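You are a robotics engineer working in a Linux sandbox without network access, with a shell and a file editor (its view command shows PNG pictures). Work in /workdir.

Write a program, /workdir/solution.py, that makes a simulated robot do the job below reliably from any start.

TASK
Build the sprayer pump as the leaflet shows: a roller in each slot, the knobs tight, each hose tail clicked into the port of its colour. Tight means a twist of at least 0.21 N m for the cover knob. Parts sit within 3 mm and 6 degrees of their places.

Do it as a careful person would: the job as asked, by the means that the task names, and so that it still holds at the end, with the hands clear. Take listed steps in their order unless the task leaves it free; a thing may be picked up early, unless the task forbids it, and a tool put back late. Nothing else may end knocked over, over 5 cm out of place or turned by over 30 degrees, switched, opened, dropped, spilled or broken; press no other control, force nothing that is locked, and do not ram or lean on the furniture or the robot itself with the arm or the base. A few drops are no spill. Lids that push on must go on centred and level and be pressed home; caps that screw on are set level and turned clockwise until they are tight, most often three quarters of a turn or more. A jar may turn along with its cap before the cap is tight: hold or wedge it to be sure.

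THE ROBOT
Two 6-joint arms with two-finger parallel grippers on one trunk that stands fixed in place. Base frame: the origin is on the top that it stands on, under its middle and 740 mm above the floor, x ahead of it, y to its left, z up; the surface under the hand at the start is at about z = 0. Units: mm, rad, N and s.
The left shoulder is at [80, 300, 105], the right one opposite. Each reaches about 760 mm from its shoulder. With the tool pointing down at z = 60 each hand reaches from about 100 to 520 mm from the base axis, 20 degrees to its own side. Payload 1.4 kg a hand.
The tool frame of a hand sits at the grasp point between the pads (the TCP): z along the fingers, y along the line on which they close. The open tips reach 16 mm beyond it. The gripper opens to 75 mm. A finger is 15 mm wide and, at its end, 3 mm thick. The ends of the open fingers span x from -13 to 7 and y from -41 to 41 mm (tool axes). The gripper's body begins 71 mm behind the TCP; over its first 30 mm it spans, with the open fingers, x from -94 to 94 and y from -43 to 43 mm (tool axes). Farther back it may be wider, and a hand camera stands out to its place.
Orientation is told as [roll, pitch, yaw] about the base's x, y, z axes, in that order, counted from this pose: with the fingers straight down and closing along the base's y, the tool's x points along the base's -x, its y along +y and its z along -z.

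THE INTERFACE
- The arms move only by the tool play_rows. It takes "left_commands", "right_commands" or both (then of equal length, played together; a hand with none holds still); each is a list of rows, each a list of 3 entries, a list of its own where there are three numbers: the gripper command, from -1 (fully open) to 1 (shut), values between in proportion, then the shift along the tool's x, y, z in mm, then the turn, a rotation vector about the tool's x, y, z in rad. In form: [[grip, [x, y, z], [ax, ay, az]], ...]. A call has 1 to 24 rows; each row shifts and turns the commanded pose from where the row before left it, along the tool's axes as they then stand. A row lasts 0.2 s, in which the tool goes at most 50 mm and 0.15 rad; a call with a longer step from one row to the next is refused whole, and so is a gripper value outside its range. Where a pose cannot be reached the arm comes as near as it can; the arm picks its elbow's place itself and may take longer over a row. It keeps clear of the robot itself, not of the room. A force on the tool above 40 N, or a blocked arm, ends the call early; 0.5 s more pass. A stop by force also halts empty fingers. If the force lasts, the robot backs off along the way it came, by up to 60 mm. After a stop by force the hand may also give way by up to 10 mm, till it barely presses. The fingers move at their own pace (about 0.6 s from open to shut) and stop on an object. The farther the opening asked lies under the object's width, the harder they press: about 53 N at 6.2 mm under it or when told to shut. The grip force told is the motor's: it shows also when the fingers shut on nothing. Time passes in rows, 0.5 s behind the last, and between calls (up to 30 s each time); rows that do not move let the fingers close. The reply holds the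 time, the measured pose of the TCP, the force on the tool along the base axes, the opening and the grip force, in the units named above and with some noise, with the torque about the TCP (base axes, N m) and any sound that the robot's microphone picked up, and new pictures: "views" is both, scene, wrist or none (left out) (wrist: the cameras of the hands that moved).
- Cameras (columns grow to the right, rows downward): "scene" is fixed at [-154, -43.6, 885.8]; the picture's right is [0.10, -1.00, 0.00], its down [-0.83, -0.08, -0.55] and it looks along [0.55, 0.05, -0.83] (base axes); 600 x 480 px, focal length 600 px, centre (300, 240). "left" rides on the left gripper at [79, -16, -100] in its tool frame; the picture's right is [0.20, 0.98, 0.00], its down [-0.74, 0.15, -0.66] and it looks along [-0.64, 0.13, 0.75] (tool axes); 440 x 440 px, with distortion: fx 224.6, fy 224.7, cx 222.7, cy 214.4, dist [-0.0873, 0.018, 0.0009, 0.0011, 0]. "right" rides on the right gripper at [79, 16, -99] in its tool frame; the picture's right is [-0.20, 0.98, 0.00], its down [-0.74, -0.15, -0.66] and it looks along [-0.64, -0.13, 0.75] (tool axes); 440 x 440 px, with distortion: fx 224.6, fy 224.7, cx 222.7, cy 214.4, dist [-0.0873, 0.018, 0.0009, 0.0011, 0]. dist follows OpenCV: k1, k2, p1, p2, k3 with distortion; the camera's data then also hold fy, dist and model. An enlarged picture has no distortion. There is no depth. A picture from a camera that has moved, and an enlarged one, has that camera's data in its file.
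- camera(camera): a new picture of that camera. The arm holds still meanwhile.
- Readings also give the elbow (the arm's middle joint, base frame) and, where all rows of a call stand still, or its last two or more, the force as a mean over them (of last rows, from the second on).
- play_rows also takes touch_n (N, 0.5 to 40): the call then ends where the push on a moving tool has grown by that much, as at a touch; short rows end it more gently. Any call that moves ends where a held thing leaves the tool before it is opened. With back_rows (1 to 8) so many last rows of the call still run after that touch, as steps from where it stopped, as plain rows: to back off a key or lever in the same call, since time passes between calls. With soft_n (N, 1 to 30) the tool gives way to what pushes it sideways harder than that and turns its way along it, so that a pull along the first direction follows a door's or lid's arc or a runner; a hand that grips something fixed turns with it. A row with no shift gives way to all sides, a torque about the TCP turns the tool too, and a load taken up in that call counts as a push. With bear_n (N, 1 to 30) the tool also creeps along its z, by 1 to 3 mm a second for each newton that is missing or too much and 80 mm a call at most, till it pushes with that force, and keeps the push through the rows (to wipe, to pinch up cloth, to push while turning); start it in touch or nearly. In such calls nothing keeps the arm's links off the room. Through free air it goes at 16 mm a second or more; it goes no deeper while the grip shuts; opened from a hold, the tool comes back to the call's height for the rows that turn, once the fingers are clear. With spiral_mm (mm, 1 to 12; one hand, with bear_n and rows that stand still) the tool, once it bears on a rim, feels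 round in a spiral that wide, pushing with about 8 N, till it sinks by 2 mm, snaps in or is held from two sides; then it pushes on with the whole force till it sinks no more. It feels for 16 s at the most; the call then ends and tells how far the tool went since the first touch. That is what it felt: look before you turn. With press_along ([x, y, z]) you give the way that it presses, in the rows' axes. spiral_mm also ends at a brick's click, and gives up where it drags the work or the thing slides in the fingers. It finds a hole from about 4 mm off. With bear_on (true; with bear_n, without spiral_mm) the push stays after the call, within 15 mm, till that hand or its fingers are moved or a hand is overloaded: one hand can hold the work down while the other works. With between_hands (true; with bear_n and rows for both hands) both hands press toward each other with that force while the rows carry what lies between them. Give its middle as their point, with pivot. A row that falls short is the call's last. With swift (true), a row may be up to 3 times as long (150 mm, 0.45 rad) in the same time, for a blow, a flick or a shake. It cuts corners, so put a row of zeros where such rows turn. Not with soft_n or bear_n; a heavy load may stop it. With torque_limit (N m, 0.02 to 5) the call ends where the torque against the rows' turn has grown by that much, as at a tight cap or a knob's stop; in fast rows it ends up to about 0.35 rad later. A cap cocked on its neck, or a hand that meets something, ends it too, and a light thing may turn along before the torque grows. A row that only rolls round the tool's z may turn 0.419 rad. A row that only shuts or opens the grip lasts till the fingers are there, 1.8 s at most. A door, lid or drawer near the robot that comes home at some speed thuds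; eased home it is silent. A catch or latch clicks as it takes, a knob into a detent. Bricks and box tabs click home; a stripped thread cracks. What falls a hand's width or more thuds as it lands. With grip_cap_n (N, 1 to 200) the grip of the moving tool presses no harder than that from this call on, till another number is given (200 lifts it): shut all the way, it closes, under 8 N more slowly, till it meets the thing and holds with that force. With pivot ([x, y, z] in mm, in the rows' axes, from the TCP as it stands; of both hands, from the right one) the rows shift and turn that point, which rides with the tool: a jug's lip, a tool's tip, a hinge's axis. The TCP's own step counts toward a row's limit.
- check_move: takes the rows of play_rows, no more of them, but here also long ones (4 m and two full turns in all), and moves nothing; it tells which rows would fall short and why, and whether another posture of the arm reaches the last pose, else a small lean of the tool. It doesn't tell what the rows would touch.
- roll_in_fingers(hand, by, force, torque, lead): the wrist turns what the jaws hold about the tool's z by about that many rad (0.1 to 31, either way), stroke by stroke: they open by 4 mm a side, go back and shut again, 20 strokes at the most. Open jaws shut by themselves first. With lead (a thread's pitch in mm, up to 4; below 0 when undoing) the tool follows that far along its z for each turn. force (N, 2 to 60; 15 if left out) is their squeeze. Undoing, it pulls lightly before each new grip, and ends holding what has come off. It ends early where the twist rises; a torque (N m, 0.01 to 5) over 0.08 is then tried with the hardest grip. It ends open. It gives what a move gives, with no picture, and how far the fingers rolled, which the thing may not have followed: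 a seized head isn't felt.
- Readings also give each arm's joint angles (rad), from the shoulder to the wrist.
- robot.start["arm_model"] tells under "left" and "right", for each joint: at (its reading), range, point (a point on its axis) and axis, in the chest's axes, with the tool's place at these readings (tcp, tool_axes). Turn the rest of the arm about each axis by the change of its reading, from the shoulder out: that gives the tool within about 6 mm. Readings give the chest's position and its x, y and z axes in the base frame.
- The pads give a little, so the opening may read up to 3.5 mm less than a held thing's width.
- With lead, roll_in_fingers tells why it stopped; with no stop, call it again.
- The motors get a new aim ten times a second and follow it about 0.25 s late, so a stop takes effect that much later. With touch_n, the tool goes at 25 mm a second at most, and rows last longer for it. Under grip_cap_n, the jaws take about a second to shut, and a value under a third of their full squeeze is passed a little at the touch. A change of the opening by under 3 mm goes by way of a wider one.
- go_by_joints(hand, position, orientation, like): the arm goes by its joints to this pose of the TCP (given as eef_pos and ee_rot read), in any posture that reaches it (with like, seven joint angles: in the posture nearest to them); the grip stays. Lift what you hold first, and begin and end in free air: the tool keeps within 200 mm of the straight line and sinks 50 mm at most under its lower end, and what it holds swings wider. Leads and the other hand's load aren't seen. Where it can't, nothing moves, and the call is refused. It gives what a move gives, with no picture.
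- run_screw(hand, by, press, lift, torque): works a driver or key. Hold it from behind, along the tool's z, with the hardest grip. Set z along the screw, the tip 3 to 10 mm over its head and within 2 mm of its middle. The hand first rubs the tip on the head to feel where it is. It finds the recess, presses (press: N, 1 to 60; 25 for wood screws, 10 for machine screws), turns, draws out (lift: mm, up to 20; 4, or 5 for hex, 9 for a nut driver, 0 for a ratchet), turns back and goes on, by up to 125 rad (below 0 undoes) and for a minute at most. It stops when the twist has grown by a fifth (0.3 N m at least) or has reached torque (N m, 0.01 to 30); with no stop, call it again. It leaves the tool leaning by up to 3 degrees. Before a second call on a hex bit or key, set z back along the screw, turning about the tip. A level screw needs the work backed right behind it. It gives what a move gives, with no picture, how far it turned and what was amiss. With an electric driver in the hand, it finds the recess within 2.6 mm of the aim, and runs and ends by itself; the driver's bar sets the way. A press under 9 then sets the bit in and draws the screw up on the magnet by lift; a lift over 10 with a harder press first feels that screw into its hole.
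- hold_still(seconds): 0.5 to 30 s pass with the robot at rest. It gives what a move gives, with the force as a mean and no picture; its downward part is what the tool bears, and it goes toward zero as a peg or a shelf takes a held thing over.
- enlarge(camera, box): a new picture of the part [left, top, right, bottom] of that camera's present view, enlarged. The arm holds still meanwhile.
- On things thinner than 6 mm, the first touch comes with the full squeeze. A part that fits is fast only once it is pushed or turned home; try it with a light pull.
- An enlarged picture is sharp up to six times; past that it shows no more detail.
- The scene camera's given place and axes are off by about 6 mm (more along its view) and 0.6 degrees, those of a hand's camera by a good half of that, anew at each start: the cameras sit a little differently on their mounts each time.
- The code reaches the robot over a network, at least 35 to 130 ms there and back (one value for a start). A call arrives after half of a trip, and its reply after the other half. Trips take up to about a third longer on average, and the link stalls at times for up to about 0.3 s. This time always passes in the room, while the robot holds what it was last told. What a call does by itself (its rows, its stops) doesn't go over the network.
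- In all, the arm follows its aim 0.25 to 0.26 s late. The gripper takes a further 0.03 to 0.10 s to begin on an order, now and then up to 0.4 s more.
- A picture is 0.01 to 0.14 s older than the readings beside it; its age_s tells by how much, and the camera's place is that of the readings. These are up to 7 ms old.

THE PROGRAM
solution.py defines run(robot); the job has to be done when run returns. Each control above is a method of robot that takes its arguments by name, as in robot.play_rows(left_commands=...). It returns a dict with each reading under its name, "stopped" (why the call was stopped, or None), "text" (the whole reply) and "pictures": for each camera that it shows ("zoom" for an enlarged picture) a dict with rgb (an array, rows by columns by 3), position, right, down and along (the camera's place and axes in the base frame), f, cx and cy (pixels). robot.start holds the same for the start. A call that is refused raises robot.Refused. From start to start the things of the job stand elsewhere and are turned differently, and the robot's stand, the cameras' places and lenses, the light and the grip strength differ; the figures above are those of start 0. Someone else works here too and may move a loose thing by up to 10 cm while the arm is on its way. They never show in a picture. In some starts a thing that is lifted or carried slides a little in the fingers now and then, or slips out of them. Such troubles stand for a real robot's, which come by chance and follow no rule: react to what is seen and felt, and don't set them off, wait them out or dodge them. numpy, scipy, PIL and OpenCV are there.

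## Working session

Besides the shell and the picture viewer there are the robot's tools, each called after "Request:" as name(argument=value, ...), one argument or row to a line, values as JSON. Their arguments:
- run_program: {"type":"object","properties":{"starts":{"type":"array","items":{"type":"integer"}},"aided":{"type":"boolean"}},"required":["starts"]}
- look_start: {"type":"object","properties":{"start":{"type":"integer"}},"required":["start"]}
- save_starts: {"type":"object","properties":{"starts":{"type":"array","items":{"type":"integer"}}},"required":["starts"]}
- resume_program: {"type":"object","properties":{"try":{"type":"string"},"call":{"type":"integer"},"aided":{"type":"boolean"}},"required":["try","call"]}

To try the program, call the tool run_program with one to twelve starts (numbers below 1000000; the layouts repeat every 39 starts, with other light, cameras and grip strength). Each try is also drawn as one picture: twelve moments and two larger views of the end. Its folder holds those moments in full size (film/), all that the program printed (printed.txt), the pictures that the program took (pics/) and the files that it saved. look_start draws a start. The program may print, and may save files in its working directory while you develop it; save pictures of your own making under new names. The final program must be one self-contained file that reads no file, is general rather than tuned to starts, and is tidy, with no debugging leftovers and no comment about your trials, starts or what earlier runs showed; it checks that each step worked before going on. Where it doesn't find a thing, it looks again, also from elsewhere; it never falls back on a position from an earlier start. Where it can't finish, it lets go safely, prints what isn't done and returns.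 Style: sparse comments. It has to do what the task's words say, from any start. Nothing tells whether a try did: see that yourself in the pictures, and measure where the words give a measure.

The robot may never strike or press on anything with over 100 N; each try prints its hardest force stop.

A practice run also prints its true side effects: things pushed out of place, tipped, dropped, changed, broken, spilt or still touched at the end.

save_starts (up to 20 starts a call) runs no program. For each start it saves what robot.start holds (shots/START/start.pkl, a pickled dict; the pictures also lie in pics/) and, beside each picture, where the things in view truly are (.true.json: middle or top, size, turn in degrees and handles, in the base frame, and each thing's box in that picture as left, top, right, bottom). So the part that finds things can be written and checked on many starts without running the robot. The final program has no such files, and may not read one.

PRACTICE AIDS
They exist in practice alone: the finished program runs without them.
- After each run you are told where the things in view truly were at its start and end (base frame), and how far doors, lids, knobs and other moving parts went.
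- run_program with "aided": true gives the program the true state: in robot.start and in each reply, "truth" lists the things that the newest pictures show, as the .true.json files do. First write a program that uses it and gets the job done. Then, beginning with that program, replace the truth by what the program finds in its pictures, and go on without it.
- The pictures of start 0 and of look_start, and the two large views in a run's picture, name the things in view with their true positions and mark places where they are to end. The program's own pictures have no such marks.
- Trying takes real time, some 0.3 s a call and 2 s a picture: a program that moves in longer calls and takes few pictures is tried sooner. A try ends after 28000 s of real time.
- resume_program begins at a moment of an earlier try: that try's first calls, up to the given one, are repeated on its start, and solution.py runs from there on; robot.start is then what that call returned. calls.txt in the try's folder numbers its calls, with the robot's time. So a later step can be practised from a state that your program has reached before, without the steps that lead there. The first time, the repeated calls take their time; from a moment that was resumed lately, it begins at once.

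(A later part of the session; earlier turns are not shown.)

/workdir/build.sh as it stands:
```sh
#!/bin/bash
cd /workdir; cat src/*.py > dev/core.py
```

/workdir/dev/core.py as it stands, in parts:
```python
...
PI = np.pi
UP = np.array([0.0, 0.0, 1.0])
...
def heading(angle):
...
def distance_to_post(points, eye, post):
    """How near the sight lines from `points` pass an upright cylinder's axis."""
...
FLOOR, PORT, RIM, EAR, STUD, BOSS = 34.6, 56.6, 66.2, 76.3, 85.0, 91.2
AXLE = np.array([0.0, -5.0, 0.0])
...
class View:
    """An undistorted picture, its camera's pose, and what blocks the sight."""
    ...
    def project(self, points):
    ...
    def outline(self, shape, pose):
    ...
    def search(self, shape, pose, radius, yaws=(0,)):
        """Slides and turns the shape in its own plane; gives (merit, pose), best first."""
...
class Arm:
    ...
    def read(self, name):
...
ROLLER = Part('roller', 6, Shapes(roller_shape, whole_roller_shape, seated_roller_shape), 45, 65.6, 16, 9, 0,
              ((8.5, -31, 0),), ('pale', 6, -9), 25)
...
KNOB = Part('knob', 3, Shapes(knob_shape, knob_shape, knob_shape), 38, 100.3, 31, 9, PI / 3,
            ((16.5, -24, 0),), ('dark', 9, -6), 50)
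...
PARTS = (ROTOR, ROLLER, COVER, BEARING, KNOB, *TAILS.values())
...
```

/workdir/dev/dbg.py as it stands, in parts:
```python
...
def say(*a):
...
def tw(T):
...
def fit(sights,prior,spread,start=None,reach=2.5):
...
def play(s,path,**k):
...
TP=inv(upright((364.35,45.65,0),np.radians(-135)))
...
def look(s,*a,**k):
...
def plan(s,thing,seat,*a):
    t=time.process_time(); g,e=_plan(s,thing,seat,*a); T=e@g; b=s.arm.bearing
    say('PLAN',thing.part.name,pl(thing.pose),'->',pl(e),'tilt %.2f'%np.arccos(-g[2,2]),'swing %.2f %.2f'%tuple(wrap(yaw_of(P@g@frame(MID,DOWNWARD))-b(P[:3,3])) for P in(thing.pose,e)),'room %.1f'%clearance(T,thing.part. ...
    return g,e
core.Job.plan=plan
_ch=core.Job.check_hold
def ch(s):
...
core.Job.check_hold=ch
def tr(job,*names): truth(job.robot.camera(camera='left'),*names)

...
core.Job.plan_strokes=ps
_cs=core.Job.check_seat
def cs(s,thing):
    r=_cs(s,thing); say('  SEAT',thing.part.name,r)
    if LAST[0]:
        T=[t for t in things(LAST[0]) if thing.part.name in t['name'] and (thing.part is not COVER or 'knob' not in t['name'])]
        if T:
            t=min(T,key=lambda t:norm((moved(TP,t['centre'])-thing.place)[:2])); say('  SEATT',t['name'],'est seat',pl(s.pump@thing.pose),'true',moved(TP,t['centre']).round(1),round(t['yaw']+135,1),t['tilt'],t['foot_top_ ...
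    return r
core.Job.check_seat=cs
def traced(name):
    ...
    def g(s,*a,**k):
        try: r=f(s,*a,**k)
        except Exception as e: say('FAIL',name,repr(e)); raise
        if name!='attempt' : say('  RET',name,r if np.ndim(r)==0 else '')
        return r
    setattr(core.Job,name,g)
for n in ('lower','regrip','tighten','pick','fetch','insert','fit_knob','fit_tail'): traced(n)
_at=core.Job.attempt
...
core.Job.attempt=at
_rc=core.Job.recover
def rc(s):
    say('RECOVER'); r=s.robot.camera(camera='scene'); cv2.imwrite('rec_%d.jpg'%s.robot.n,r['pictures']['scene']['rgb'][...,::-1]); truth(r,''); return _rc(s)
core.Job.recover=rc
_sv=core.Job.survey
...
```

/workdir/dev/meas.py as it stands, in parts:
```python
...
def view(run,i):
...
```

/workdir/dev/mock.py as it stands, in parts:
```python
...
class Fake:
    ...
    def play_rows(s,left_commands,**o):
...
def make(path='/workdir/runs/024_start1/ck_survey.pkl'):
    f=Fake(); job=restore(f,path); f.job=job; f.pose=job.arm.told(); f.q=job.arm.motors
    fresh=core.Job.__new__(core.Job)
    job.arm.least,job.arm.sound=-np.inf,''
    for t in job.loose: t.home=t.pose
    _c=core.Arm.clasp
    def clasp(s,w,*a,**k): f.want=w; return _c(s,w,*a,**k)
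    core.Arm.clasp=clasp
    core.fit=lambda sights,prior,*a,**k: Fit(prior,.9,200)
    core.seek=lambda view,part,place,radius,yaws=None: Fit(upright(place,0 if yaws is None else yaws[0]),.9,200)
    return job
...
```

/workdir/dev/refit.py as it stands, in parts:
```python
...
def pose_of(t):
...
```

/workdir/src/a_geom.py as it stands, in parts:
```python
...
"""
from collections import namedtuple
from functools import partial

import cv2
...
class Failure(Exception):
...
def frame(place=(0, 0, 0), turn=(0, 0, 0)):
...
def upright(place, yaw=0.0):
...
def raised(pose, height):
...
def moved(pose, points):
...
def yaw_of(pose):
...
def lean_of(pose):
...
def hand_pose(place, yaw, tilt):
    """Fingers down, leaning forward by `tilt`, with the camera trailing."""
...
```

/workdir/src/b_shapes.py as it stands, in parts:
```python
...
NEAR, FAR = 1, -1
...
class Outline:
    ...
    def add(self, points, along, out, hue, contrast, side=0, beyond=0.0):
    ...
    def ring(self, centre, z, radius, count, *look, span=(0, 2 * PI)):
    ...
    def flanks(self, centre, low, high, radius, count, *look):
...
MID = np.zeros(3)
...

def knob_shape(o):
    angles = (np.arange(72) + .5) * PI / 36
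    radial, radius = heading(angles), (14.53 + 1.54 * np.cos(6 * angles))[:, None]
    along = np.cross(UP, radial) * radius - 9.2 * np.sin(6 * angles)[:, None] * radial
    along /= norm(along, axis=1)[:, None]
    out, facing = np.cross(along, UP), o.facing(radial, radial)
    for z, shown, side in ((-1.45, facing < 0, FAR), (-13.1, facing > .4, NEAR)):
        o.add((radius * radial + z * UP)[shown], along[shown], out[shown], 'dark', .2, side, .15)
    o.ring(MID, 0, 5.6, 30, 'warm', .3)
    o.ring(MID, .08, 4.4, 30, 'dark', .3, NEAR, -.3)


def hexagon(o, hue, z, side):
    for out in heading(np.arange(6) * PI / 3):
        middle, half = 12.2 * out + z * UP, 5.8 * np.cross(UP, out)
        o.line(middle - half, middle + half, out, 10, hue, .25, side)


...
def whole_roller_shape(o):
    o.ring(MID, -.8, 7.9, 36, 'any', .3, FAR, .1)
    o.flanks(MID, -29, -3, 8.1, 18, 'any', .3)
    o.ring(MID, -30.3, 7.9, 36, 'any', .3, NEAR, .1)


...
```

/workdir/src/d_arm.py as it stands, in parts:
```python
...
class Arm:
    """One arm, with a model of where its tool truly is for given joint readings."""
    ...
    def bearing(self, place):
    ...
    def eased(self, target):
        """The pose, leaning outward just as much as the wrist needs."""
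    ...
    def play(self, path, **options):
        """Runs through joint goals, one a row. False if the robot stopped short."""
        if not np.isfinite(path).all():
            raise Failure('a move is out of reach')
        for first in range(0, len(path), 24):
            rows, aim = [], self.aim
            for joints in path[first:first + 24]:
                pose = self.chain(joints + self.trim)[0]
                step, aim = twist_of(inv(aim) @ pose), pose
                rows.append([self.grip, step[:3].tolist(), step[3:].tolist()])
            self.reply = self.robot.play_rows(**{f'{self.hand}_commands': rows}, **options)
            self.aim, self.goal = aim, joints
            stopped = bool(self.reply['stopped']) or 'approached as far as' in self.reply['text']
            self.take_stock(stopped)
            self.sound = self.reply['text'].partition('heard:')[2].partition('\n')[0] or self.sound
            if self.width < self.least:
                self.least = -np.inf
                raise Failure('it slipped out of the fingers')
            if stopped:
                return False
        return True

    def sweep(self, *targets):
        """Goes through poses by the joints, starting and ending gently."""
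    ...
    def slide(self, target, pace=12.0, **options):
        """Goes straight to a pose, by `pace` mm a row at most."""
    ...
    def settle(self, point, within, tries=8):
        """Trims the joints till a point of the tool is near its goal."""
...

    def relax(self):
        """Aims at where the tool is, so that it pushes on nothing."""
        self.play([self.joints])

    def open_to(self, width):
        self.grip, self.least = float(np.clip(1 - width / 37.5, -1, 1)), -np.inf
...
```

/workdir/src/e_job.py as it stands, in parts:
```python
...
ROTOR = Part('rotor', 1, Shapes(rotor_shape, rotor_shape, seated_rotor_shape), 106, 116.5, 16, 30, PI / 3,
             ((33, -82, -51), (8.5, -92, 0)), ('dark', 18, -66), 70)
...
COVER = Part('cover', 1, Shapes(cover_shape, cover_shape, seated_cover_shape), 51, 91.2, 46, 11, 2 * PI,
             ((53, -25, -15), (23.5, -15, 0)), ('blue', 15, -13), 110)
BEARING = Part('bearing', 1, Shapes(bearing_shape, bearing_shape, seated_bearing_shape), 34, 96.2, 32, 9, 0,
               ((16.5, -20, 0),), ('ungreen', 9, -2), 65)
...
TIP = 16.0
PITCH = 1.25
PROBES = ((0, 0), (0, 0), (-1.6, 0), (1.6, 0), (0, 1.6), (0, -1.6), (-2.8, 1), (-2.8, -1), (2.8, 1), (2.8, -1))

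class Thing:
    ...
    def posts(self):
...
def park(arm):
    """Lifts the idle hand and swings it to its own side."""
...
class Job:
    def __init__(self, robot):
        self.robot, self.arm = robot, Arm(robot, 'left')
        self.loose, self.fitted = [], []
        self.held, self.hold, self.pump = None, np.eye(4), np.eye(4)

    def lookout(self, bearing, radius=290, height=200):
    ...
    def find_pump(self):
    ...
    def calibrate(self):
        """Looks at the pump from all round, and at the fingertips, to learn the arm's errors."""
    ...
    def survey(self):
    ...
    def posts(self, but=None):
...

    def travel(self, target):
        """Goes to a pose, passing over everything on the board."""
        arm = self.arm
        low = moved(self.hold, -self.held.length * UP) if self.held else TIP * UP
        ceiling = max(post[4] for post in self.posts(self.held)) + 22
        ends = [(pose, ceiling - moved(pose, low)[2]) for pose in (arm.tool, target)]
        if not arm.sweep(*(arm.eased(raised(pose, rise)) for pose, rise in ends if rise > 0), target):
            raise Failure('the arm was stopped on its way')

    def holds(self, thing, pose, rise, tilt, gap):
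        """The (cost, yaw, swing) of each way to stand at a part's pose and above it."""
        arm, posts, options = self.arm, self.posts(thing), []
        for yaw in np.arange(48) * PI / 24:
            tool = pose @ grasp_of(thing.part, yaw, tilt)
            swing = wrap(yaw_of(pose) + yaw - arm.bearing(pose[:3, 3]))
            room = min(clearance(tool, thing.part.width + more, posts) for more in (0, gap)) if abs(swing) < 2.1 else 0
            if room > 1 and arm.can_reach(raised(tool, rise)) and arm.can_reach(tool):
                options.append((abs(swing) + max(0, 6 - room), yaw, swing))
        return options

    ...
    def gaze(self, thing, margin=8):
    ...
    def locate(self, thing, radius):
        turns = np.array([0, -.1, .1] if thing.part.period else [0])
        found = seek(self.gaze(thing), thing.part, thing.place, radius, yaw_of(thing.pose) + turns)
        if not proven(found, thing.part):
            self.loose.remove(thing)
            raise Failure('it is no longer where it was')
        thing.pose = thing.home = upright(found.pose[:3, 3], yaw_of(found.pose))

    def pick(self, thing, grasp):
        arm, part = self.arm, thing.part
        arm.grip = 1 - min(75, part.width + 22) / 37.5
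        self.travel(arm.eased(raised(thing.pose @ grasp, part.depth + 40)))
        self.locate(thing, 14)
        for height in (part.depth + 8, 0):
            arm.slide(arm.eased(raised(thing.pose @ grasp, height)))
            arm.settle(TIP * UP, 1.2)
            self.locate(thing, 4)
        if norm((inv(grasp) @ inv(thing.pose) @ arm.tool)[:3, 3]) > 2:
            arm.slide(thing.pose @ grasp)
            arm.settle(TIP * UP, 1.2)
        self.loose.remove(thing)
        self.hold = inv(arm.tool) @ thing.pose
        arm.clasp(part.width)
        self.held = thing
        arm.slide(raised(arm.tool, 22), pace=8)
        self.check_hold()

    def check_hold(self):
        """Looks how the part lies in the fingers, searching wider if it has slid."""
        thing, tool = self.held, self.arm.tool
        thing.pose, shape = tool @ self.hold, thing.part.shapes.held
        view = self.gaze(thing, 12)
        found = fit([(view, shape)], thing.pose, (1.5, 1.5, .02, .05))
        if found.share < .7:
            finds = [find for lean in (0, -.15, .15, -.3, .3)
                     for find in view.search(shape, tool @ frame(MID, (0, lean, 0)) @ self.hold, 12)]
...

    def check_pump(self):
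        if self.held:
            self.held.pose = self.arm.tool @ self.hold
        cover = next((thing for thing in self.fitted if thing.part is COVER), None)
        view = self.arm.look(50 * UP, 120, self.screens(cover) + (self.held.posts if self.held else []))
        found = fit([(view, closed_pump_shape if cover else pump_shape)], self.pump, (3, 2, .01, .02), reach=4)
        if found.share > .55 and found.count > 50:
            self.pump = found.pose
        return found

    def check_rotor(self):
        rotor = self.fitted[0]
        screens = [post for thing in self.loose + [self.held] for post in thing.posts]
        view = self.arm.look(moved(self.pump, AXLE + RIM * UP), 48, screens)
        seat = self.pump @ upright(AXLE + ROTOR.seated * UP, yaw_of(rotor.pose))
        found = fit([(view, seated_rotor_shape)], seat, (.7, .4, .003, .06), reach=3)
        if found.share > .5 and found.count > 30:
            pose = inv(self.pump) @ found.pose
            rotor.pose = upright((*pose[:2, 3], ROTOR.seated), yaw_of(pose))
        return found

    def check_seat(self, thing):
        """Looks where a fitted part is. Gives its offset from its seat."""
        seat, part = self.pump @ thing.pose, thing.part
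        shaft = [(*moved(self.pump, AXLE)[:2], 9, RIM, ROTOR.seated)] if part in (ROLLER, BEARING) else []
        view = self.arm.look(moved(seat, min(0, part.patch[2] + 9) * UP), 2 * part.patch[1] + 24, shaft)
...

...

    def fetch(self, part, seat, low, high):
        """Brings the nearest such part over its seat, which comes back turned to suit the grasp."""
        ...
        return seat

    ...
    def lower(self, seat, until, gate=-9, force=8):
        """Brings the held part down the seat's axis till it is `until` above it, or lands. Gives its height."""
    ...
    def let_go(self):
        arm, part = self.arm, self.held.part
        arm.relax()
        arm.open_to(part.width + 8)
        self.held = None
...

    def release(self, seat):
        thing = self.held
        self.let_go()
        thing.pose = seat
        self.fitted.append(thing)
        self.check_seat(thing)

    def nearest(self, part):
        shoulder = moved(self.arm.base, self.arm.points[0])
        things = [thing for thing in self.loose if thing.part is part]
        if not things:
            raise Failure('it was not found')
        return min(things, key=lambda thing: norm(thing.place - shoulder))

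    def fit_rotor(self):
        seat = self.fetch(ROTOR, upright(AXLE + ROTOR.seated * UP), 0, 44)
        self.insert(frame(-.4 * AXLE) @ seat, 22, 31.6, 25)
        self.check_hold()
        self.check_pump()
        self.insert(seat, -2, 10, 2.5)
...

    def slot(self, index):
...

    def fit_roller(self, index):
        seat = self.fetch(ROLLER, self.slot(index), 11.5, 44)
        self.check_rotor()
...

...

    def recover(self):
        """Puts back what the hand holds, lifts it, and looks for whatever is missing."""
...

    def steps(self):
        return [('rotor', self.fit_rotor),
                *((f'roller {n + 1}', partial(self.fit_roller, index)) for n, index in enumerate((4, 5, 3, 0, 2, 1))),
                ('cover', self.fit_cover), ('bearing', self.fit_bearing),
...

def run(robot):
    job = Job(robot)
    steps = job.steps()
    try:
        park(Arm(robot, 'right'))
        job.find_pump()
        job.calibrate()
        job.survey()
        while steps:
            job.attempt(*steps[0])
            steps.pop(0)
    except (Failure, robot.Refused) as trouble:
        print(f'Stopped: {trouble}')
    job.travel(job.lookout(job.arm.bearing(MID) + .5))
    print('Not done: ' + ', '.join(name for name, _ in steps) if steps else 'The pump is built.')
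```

View /tmp/a.png

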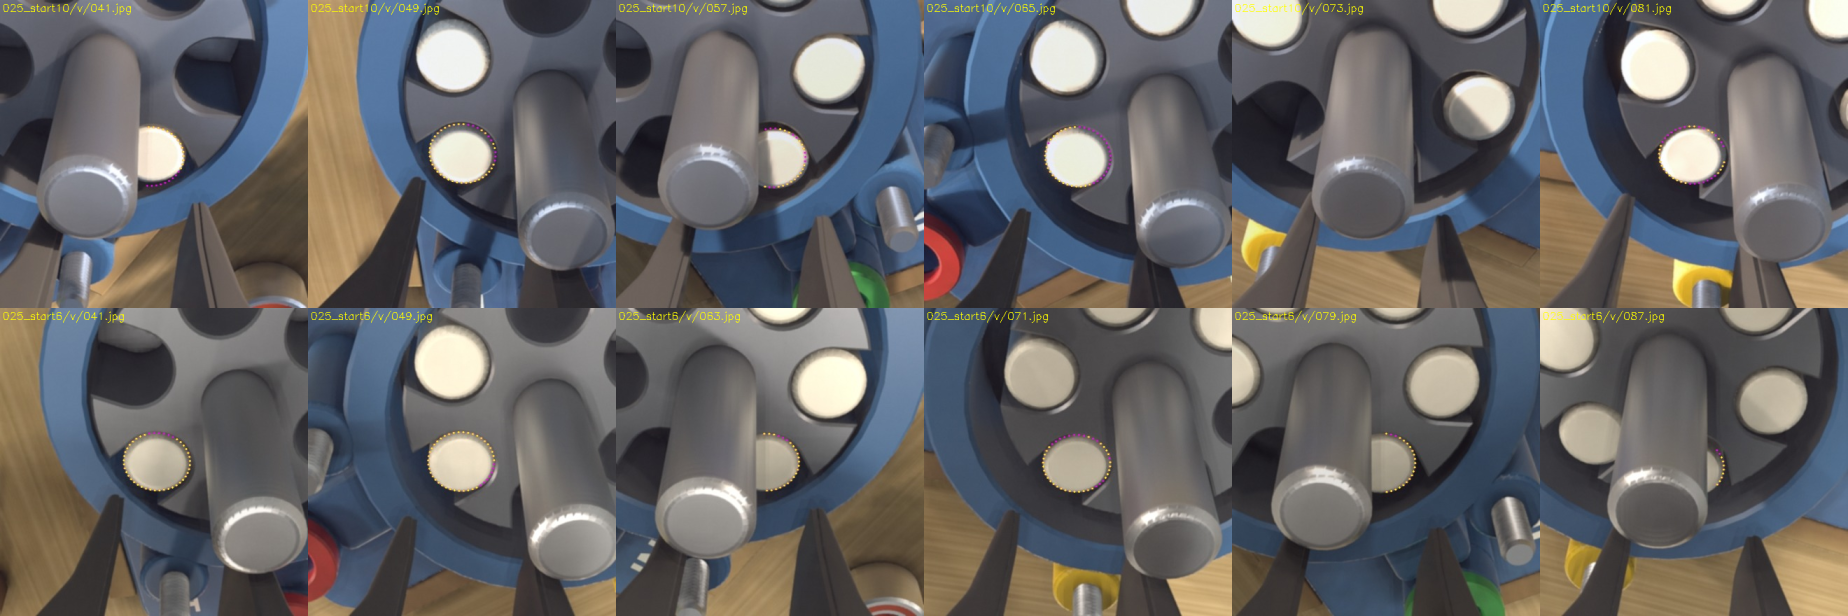

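```bash
cd /workdir && python3 - <<'E'
import re
p='src/b_shapes.py'; s=open(p).read()
old=s[s.index('def knob_shape'):s.index('def hexagon')]
new='''def knob_shape(o):
    angles = (np.arange(72) + .5) * PI / 36
    radial, radius = heading(angles), (14.45 + 1.53 * np.cos(6 * angles))[:, None]
    along = np.cross(UP, radial) * radius - 9.2 * np.sin(6 * angles)[:, None] * radial
    along /= norm(along, axis=1)[:, None]
    out, facing = np.cross(along, UP), o.facing(radial, radial)
    top = radius * radial - 1.27 * np.where(((out + UP) @ o.eye < 0)[:, None], out, UP)
    low = radius * radial - 13.1 * UP
    behind = low + (low - o.eye) * 11 / (o.eye[2] + 13)
    off_stem = distance_to_post(behind, o.eye, (0, 0, 9, -24, -13)) > 9.7
    for points, shown, side in ((top, facing < 0, FAR), (low, (facing > .4) & off_stem, NEAR)):
        o.add(points[shown], along[shown], out[shown], 'dark', .2, side, .15)
    o.ring(MID, .15, 5.59, 30, 'warm', .3)
    o.ring(MID, .18, 4.36, 30, 'dark', .3, NEAR, -.3)


'''
s=s.replace(old,new)
s=s.replace('''    o.ring(MID, -.8, 7.9, 36, 'any', .3, FAR, .1)
    o.flanks(MID, -29, -3, 8.1, 18, 'any', .3)
    o.ring(MID, -30.3, 7.9, 36, 'any', .3, NEAR, .1)''','''    o.ring(MID, -.9, 7.75, 36, 'any', .3, FAR, .1)
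    o.flanks(MID, -29, -3, 8.05, 18, 'any', .3)
    o.ring(MID, -30.1, 7.75, 36, 'any', .3, NEAR, .1)''')
open(p,'w').write(s)
E
./build.sh; cat > dev/r_seat.py <<'E'
from refit import *
import collections
D=collections.defaultdict(list)
for d in sorted(glob.glob('/workdir/runs/025_start*')):
    L=open(d+'/dbg.txt').read().split('\n'); r=d.split('/')[-1]; prev=None
    for i,l in enumerate(L):
        m=re.search(r'SEATT (.*) est seat (\(.*\)) true \[(.*?)\]',l)
        if not m: continue
        part=[p for p in PARTS if p.name==m[1] or m[1].endswith(p.name)][0]; seat=pose_of(m[2]); t=np.array(m[3].split(),float)
        k=int(re.search(r'fit v(\d+)',L[i-2])[1]); v=view(r,k)
        yaws=np.arange(0,1.05,.15) if part is KNOB else (0,)
        def go(v,seat):
            f=v.search(part.shapes.fitted,seat,5,yaws)
            if not f: return None
            n=len(v.outline(part.shapes.fitted,seat)); F=dbg._fit([(v,part.shapes.fitted)],f[0][1],(1.5,1,.02,.1))
            return [f[0][0],norm((f[0][1]-seat)[:3,3]),n,F.share,F.count,norm((F.pose-seat)[:2,3]),(F.pose-seat)[2,3]]
        x=go(v,seat)
        if x: D[part.name].append(x)
        if prev is not None and part is not ROLLER or prev is not None and not(prev.posts==[]):
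            x=go(prev,seat); u=prev.project(seat[:3,3])
            if x and 30<u.min() and u.max()<410: D[part.name+' neg'].append(x)
        prev=v
for k,v in D.items():
    v=np.array(v); print(k,len(v),'\n  min',v.min(0),'\n  med',np.median(v,0),'\n  max',v.max(0))
print(np.array(sorted(D['roller']))[:22])
E
cd dev; python3 r_seat.py
```

```text
rotor 10 
  min [  0.86   0.   104.     0.89  96.     0.19  -0.96] 
  med [  0.88   0.65 107.     0.91  97.     0.7   -0.45] 
  max [  0.9    1.33 112.     0.93 103.     1.01  -0.14]
roller 48 
  min [ 0.81  0.    8.    0.39  5.    0.09 -0.76] 
  med [ 0.98  0.83 29.5   0.79 21.    0.6   0.01] 
  max [ 1.    2.93 44.    1.   43.    2.28  0.99]
roller neg 12 
  min [-0.01  4.7  12.    0.    0.    4.7  -0.08] 
  med [ 0.09  6.33 31.    0.08  2.5   6.34 -0.  ] 
  max [ 0.67  6.93 44.    1.    5.    8.4   0.3 ]
cover 8 
  min [  0.49   0.   154.     0.94 127.     0.07  -1.62] 
  med [  0.54   0.63 157.     0.97 134.5    0.58  -0.53] 
  max [  0.56   0.89 160.     1.   138.     1.39  -0.13]
cover neg 8 
  min [  0.1    2.94 158.     0.07   5.     2.38  -0.41] 
  med [  0.12   4.19 175.5    0.12  10.5    4.77  -0.09] 
  max [  0.14   5.53 180.     0.2   16.     5.72   0.34]
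bearing 8 
  min [ 0.91  0.49 63.    1.   62.    0.24 -0.95] 
  med [ 0.98  0.49 63.5   1.   63.    0.52 -0.7 ] 
  max [ 1.    1.47 64.    1.   63.    1.61 -0.23]
bearing neg 8 
  min [ 0.01  3.09 90.    0.    0.    3.09 -0.03] 
  med [ 0.01  5.24 90.    0.    0.    5.24  0.03] 
  max [ 0.01  5.84 90.    0.    0.    5.84  0.05]
knob 24 
  min [ 0.7   0.49 84.    0.8  78.    0.22 -0.46] 
  med [ 0.89  1.23 89.5   0.96 91.5   1.07  0.24] 
  max [ 0.94  2.74 97.    1.   97.    2.44  1.64]
knob neg 4 
  min [ 0.03  4.55 83.    0.02  2.    4.43 -0.07] 
  med [ 0.04  5.57 84.    0.03  2.5   5.62  0.02] 
  max [ 0.08  6.28 85.    0.07  5.    6.41  0.14]
green hose tail 8 
  min [ 0.75  0.   43.    0.81 43.    0.38 -0.75] 
  med [ 0.83  0.45 44.    1.   44.    0.68 -0.3 ] 
  max [ 0.9   1.01 54.    1.   45.    1.07  0.12]
red hose tail 8 
  min [ 0.83  0.45 53.    0.79 42.    0.39 -1.14] 
  med [ 0.88  0.55 54.    0.81 45.    0.79 -0.63] 
  max [ 0.89  1.64 54.    0.88 49.    1.34  0.16]
[[ 0.81  0.82 44.    0.61 27.    0.54  0.26]
 [ 0.81  1.29 44.    0.61 27.    0.52  0.28]
 [ 0.82  0.41 31.    0.59 19.    1.04  0.01]
 [ 0.87  0.   44.    0.66 29.    0.56  0.12]
 [ 0.87  1.5  44.    0.68 30.    0.76  0.1 ]
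 [ 0.89  0.42 35.    0.7  26.    0.67 -0.17]
 [ 0.93  0.59 44.    0.86 38.    0.25  0.09]
 [ 0.94  0.   44.    0.82 36.    0.65  0.35]
 [ 0.95  1.26 44.    0.39 17.    1.08 -0.14]
 [ 0.97  0.42 44.    0.82 36.    0.24 -0.13]
 [ 0.97  0.84 39.    0.51 21.    0.52 -0.03]
 [ 0.97  0.   44.    0.7  31.    0.46  0.44]
 [ 0.97  0.41 44.    0.75 33.    0.24 -0.26]
 [ 0.98  0.59 29.    0.71 20.    0.2  -0.52]
 [ 0.98  0.93 44.    0.75 33.    0.23  0.16]
 [ 0.98  0.42 16.    0.87 13.    0.49 -0.15]
 [ 0.98  0.   37.    0.95 37.    0.27 -0.16]
 [ 0.98  0.95 19.    0.65 11.    1.43  0.07]
 [ 0.98  1.3  44.    0.84 37.    1.    0.52]
 [ 0.98  0.93 36.    0.97 37.    0.65  0.26]
 [ 0.98  0.84 39.    0.98 42.    0.37  0.18]
 [ 0.98  0.42 24.    0.62 15.    0.12 -0.04]]
```

```bash
cd /workdir && cp -r src src_025 && python3 - <<'E'
p='src/d_arm.py'; s=open(p).read()
s=s.replace('''    def relax(self):
        """Aims at where the tool is, so that it pushes on nothing."""
        self.play([self.joints])

''','')
s=s.replace('''            self.reply = self.robot.play_rows(**{f'{self.hand}_commands': rows}, **options)
''','''            try:
                self.reply = self.robot.play_rows(**{f'{self.hand}_commands': rows}, **options)
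            except self.robot.Refused as refusal:
                raise Failure(f'a move was refused: {refusal}')
''')
open(p,'w').write(s)

p='src/e_job.py'; s=open(p).read()
def sub(a,b,new):
    global s
    i=s.index(a); j=s.index(b,i); s=s[:i]+new+s[j:]
s=s.replace('PITCH = 1.25\n','')
sub('    def travel(self','    def holds(','''    def overhead(self, pose):
        """The pose, raised if need be so that hand and load pass over everything on the board."""
        low = moved(self.hold, -self.held.length * UP) if self.held else TIP * UP
        rise = max(post[4] for post in self.posts(self.held)) + 22 - moved(pose, low)[2]
        return self.arm.eased(raised(pose, max(rise, 0)))

    def travel(self, target):
        arm = self.arm
        tops = [(self.overhead(pose), pose) for pose in (arm.tool, target)]
        if not arm.sweep(*(top for top, pose in tops if top[2, 3] > pose[2, 3] + 3), target):
            raise Failure('the arm was stopped on its way')

''')
sub('        self.loose.remove(thing)\n        self.hold = inv(arm.tool) @ thing.pose','    def check_pump','''        self.loose.remove(thing)
        arm.clasp(part.width)
        self.held, self.hold, self.grasp = thing, inv(arm.tool) @ thing.pose, grasp
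        arm.slide(raised(arm.tool, 22), pace=8)
        self.check_hold(strictly=True)

    def find_hold(self):
        """Looks how the part lies in the fingers, searching wider if it has slid. True if it is seen."""
        thing, tool = self.held, self.arm.tool
        thing.pose, shape = tool @ self.hold, thing.part.shapes.held
        view, pinch = self.gaze(thing, 12), tool @ frame((TIP - 4) * UP)
        found = fit([(view, shape)], thing.pose, (1.5, 1.5, .02, .05))
        if found.share < .75:
            leaning = [pinch @ frame(MID, (0, lean, 0)) @ inv(pinch) @ thing.pose for lean in (0, -.15, .15, -.3, .3)]
            finds = [find for pose in leaning for drop in range(0, thing.part.depth + 4, 6)
                     for find in view.search(shape, raised(pose, -drop), 7)]
            fits = [fit([(view, shape)], pose, (4, 4, .08, .1)) for _, pose in sorted(finds, key=lambda find: -find[0])[:4]]
            found = max([found] + [other for other in fits if other.share > max(.65, found.share + .1)],
                        key=lambda other: other.count)
        if found.share > .5:
            thing.pose, self.hold = found.pose, inv(self.arm.tool) @ found.pose
        return found.share > .5

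    def check_hold(self, strictly=False):
        if not self.find_hold() and strictly:
            raise Failure('it is not seen in the fingers')
        depth = -moved(inv(self.hold), TIP * UP)[2]
        if depth < max(4.5, self.held.part.depth - 10) or lean_of(self.grasp @ self.hold) > .1:
            raise Failure('it has slid in the fingers')

''')
s=s.replace("self.held, self.hold, self.pump = None, np.eye(4), np.eye(4)","self.held, self.hold, self.grasp, self.pump = None, np.eye(4), np.eye(4), np.eye(4)")
s=s.replace('''            self.pump = found.pose
        return found
''','''            self.pump = found.pose
        elif found.share < .3:
            raise Failure('the pump is not seen where it was')
''')
s=s.replace('''            rotor.pose = upright((*pose[:2, 3], ROTOR.seated), yaw_of(pose))
        return found
''','''            rotor.pose = upright((*pose[:2, 3], ROTOR.seated), yaw_of(pose))
''')
sub('    def check_seat','    def fetch','''    def sits(self, thing):
        """Looks whether a part is in its seat, from other sides too if need be."""
        arm, part, seat = self.arm, thing.part, self.pump @ thing.pose
        shaft = [(*moved(self.pump, AXLE)[:2], 9, RIM, ROTOR.seated)] if part in (ROLLER, BEARING) else []
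        for swing in (None, 1, -1, 0):
            if swing is not None:
                yaw = arm.bearing(seat[:3, 3]) + swing
                self.travel(self.overhead(hand_pose(seat[:3, 3] + 30 * heading(yaw), yaw, 0)))
            view = arm.look(moved(seat, min(0, part.patch[2] + 9) * UP), 2 * part.patch[1] + 24, shaft)
            if len(view.outline(part.shapes.fitted, seat)) > 24:
                merit, pose = view.search(part.shapes.fitted, seat, 6, np.arange(-3, 4) * .15 * (part.period > 0))[0]
                if merit > .35 and norm((pose - seat)[:3, 3]) < 3.5:
                    return True
        return False

    def bring(self, thing, grasp, seat, high):
        """Picks a part up and holds it `high` over its seat."""
        arm = self.arm
        self.pick(thing, grasp)
        self.travel(self.overhead(raised(self.pump @ seat, high + 10) @ inv(self.hold)))
        self.check_hold()
        arm.slide(arm.eased(raised(self.pump @ seat, high + 10) @ inv(self.hold)))
        arm.settle(self.foot, 2.5)
        arm.slide(raised(self.pump @ seat, high) @ inv(self.hold), pace=5)
        self.check_hold()
        self.check_pump()

''')
s=s.replace("        arm.relax()\n","")
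sub('    def release','    def fit_rotor','''    def release(self, seat):
        thing = self.held
        self.let_go()
        thing.pose = seat
        self.fitted.append(thing)
        if not self.sits(thing):
            self.fitted.pop()
            raise Failure('it is not in its place')

    def distance(self, pose):
        return norm((pose[:3, 3] - moved(self.arm.base, self.arm.points[0]))[:2])

    def nearest(self, part):
        things = [thing for thing in self.loose if thing.part is part]
        if not things:
            raise Failure('it was not found')
        return min(things, key=lambda thing: self.distance(thing.pose))

''')
s=s.replace('''    def fit_roller(self, index):
''','''    def fit_roller(self):
        empty = [index for index in range(6)
                 if all(norm(thing.place - self.slot(index)[:3, 3]) > 10 for thing in self.fitted)]
        index = min(empty, key=lambda index: self.distance(self.slot(index)))
''')
s=s.replace("*((f'roller {n + 1}', partial(self.fit_roller, index)) for n, index in enumerate((4, 5, 3, 0, 2, 1))),","*((f'roller {n + 1}', self.fit_roller) for n in range(6)),")
sub('    def recover','    def steps','''    def put_back(self):
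        arm, home = self.arm, self.held.home
        if norm((moved(arm.tool, self.foot) - home[:3, 3])[:2]) > 20:
            arm.slide(raised(arm.tool, 25), pace=5)
            self.travel(arm.eased(raised(home, 30) @ inv(self.hold)))
            self.find_hold()
        arm.slide(raised(home, max(0, (arm.tool @ self.hold - home)[2, 3])) @ inv(self.hold), pace=5)
        self.lower(inv(self.pump) @ home, 0, 10)
        self.let_go()

    def free_hand(self):
        """Puts back what the hand carries, opens it and lifts it."""
        arm = self.arm
        if self.held and arm.least > 0:
            try:
                return self.put_back()
            except Failure as trouble:
                print(f'putting back: {trouble}')
        self.held = None
        arm.open_to(min(75, arm.width + 12))
        arm.slide(arm.eased(raised(arm.tool, 40)), pace=8)

    def attempt(self, name, step):
        for _ in range(6):
            try:
                return step()
            except Failure as trouble:
                print(f'{name}: {trouble}')
                self.free_hand()
                self.survey()
        raise Failure(f'gave up on the {name}')

''')
s=s[:s.index('def run(robot)')]+'''def run(robot):
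    job = Job(robot)
    steps = job.steps()
    try:
        park(Arm(robot, 'right'))
        job.find_pump()
        job.calibrate()
        job.survey()
        while steps:
            job.attempt(*steps[0])
            steps.pop(0)
    except Failure as trouble:
        print(f'Stopped: {trouble}')
    with suppress(Failure):
        job.travel(job.lookout(job.arm.bearing(MID) + .5))
    print('Not done: ' + ', '.join(name for name, _ in steps) if steps else 'The pump is built.')
'''
open(p,'w').write(s)
p='src/a_geom.py'; s=open(p).read()
s=s.replace('from collections import namedtuple\n','from collections import namedtuple\nfrom contextlib import suppress\n'); open(p,'w').write(s)

p='dev/dbg.py'; s=open(p).read()
sub('_ch=core.Job.check_hold','def tr(job','''_ch=core.Job.find_hold
def ch(s):
    f=_ch(s); say('  hold (tool frame) top',s.hold[:3,3],'foot',s.foot,'vs plan',tw(s.grasp@s.hold),'depth %.1f'%-moved(inv(s.hold),TIP*UP)[2],f)
    T=[t for t in things(LAST[0]) if s.held.part.name in t['name'] and (s.held.part is not COVER or 'knob' not in t['name'])]
    if T:
        c=moved(s.held.pose,(0,13.5,-12.5) if s.held.part is COVER else -s.held.length/2*UP); t=min(T,key=lambda t:norm(moved(TP,t['centre'])-c)); say('  HOLDT est-true',c-moved(TP,t['centre']),'tilt est %.1f true'%np.degrees(lean_of(s.held.pose)),t['tilt'])
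    return f
core.Job.find_hold=ch
_lo=core.Job.locate
def lo(s,thing,radius):
    _sk=core.seek; R=[]
    def sk(*a): R.append(_sk(*a)); return R[-1]
    core.seek=sk
    try: _lo(s,thing,radius)
    finally: core.seek=_sk; say('  LOC',thing.part.name.split()[-1],'share %.2f n %d'%(R[-1].share,R[-1].count))
core.Job.locate=lo
''')
s=s.replace("_cs=core.Job.check_seat","_cs=core.Job.sits").replace("core.Job.check_seat=cs","core.Job.sits=cs")
s=s.replace("    r=_cs(s,thing); say('  SEAT',thing.part.name,r)","""    _se=core.View.search; R=[]
    def se(v,shape,pose,*a):
        f=_se(v,shape,pose,*a); say('  SEATV',thing.part.name.split()[-1],'v%d'%v.id,'merit %.2f off'%f[0][0],(f[0][1]-pose)[:3,3]); return f
    core.View.search=se
    try: r=_cs(s,thing)
    finally: core.View.search=_se
    say('  SEAT',thing.part.name,r)""")
s=s.replace("_rc=core.Job.recover","_rc=core.Job.free_hand").replace("core.Job.recover=rc","core.Job.free_hand=rc")
s=s.replace("'fit_knob','fit_tail')","'fit_knob','fit_tail','check_hold','put_back')").replace("if name!='attempt' :","if name!='check_hold' :")
s=s.replace("; s.grasp=g","")
open(p,'w').write(s)
E
./build.sh; sed -i 's/    core.seek=lambda/    core.View.search=lambda s,shape,pose,*a:[(.9,pose)]\n    core.seek=lambda/' dev/mock.py; time python3 dev/mock.py; grep -c . /tmp/mock/dbg.txt; grep "STEP\|PLAN\|FAIL" /tmp/mock/dbg.txt | cut -c1-200
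```

```text
688
STEP rotor call 49 t 99 20:16:05
PLAN rotor (-186.71 61.22 106.00 yaw -0.5 lean 0.00 0.00) -> (0.00 -5.00 116.50 yaw 0.0 lean 0.00 0.00) tilt 0.48 swing -0.35 0.01 room 18.6 cpu 4.5
STEP roller 1 call 91 t 39 20:16:10
PLAN roller (-166.39 -86.82 45.00 yaw -2.8 lean 0.00 0.00) -> (11.85 -25.52 65.60 yaw -150.0 lean 0.00 0.00) tilt 0.00 swing 0.00 -2.06 room -8.6 cpu 3.1
STEP roller 2 call 127 t 78 20:16:14
PLAN roller (-217.03 -86.50 45.00 yaw 3.9 lean 0.00 0.00) -> (-11.85 -25.52 65.60 yaw 45.0 lean 0.00 0.00) tilt 0.00 swing 0.54 1.80 room -8.6 cpu 2.6
STEP roller 3 call 165 t 121 20:16:17
PLAN roller (-166.50 -34.45 45.00 yaw -3.9 lean 0.00 0.00) -> (23.70 -5.00 65.60 yaw -105.0 lean 0.00 0.00) tilt 0.12 swing 0.05 -1.24 room -9.3 cpu 2.5
STEP roller 4 call 202 t 160 20:16:20
PLAN roller (-267.41 -86.33 45.00 yaw -1.6 lean 0.00 0.00) -> (-23.70 -5.00 65.60 yaw 22.5 lean 0.00 0.00) tilt 0.12 swing -0.03 0.99 room -9.3 cpu 2.1
STEP roller 5 call 240 t 200 20:16:23
PLAN roller (-217.09 -34.23 45.00 yaw -0.7 lean 0.00 0.00) -> (11.85 15.52 65.60 yaw -60.0 lean 0.00 0.00) tilt 0.18 swing 0.02 -0.48 room -9.6 cpu 2.8
STEP roller 6 call 278 t 240 20:16:26
PLAN roller (-267.04 -34.41 45.00 yaw 0.6 lean 0.00 0.00) -> (-11.85 15.52 65.60 yaw -7.5 lean 0.00 0.00) tilt 0.24 swing -0.05 0.38 room -9.9 cpu 3.2
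STEP cover call 315 t 276 20:16:30
PLAN cover (203.57 45.71 51.00 yaw 0.1 lean 0.00 0.00) -> (0.00 -5.00 91.20 yaw 0.0 lean 0.00 0.00) tilt 0.24 swing 0.07 -0.39 room 13.7 cpu 1.5
STEP bearing call 366 t 323 20:16:32
PLAN bearing (-60.79 -110.29 34.00 yaw 0.0 lean 0.00 0.00) -> (0.00 -5.00 96.20 yaw -15.0 lean 0.00 0.00) tilt 0.24 swing 0.03 0.01 room -3.2 cpu 2.9
STEP knob 1 call 409 t 361 20:16:35
PLAN knob (149.18 -77.85 38.00 yaw 60.3 lean 0.00 0.00) -> (0.00 55.00 100.30 yaw 135.0 lean 0.00 0.00) tilt 0.36 angle 1.96 cpu 3.9
STEP knob 2 call 473 t 449 20:16:40
PLAN knob (211.54 -78.28 38.00 yaw 0.5 lean 0.00 0.00) -> (-47.63 -27.50 100.30 yaw 120.0 lean 0.00 0.00) tilt 0.12 angle 2.62 cpu 1.8
STEP knob 3 call 535 t 551 20:16:42
PLAN knob (273.90 -78.06 38.00 yaw 59.4 lean 0.00 0.00) -> (47.63 -27.50 100.30 yaw -172.5 lean 0.00 0.00) tilt 0.06 angle 3.14 cpu 0.4
STEP green hose tail call 598 t 664 20:16:44
PLAN green hose tail (8.47 -109.19 72.00 yaw 59.9 lean 0.00 0.00) -> (-86.00 0.00 98.20 yaw 60.0 lean 0.00 0.00) tilt 0.18 swing 0.12 -0.06 room 9.6 cpu 1.4
STEP red hose tail call 632 t 698 20:16:45
PLAN red hose tail (68.90 -108.68 72.00 yaw 0.2 lean 0.00 0.00) -> (86.00 0.00 98.20 yaw 0.0 lean 0.00 0.00) tilt 0.12 swing -0.06 -0.04 room 9.3 cpu 1.0
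real	0m41.797s
user	0m41.749s
sys	0m0.152s
```

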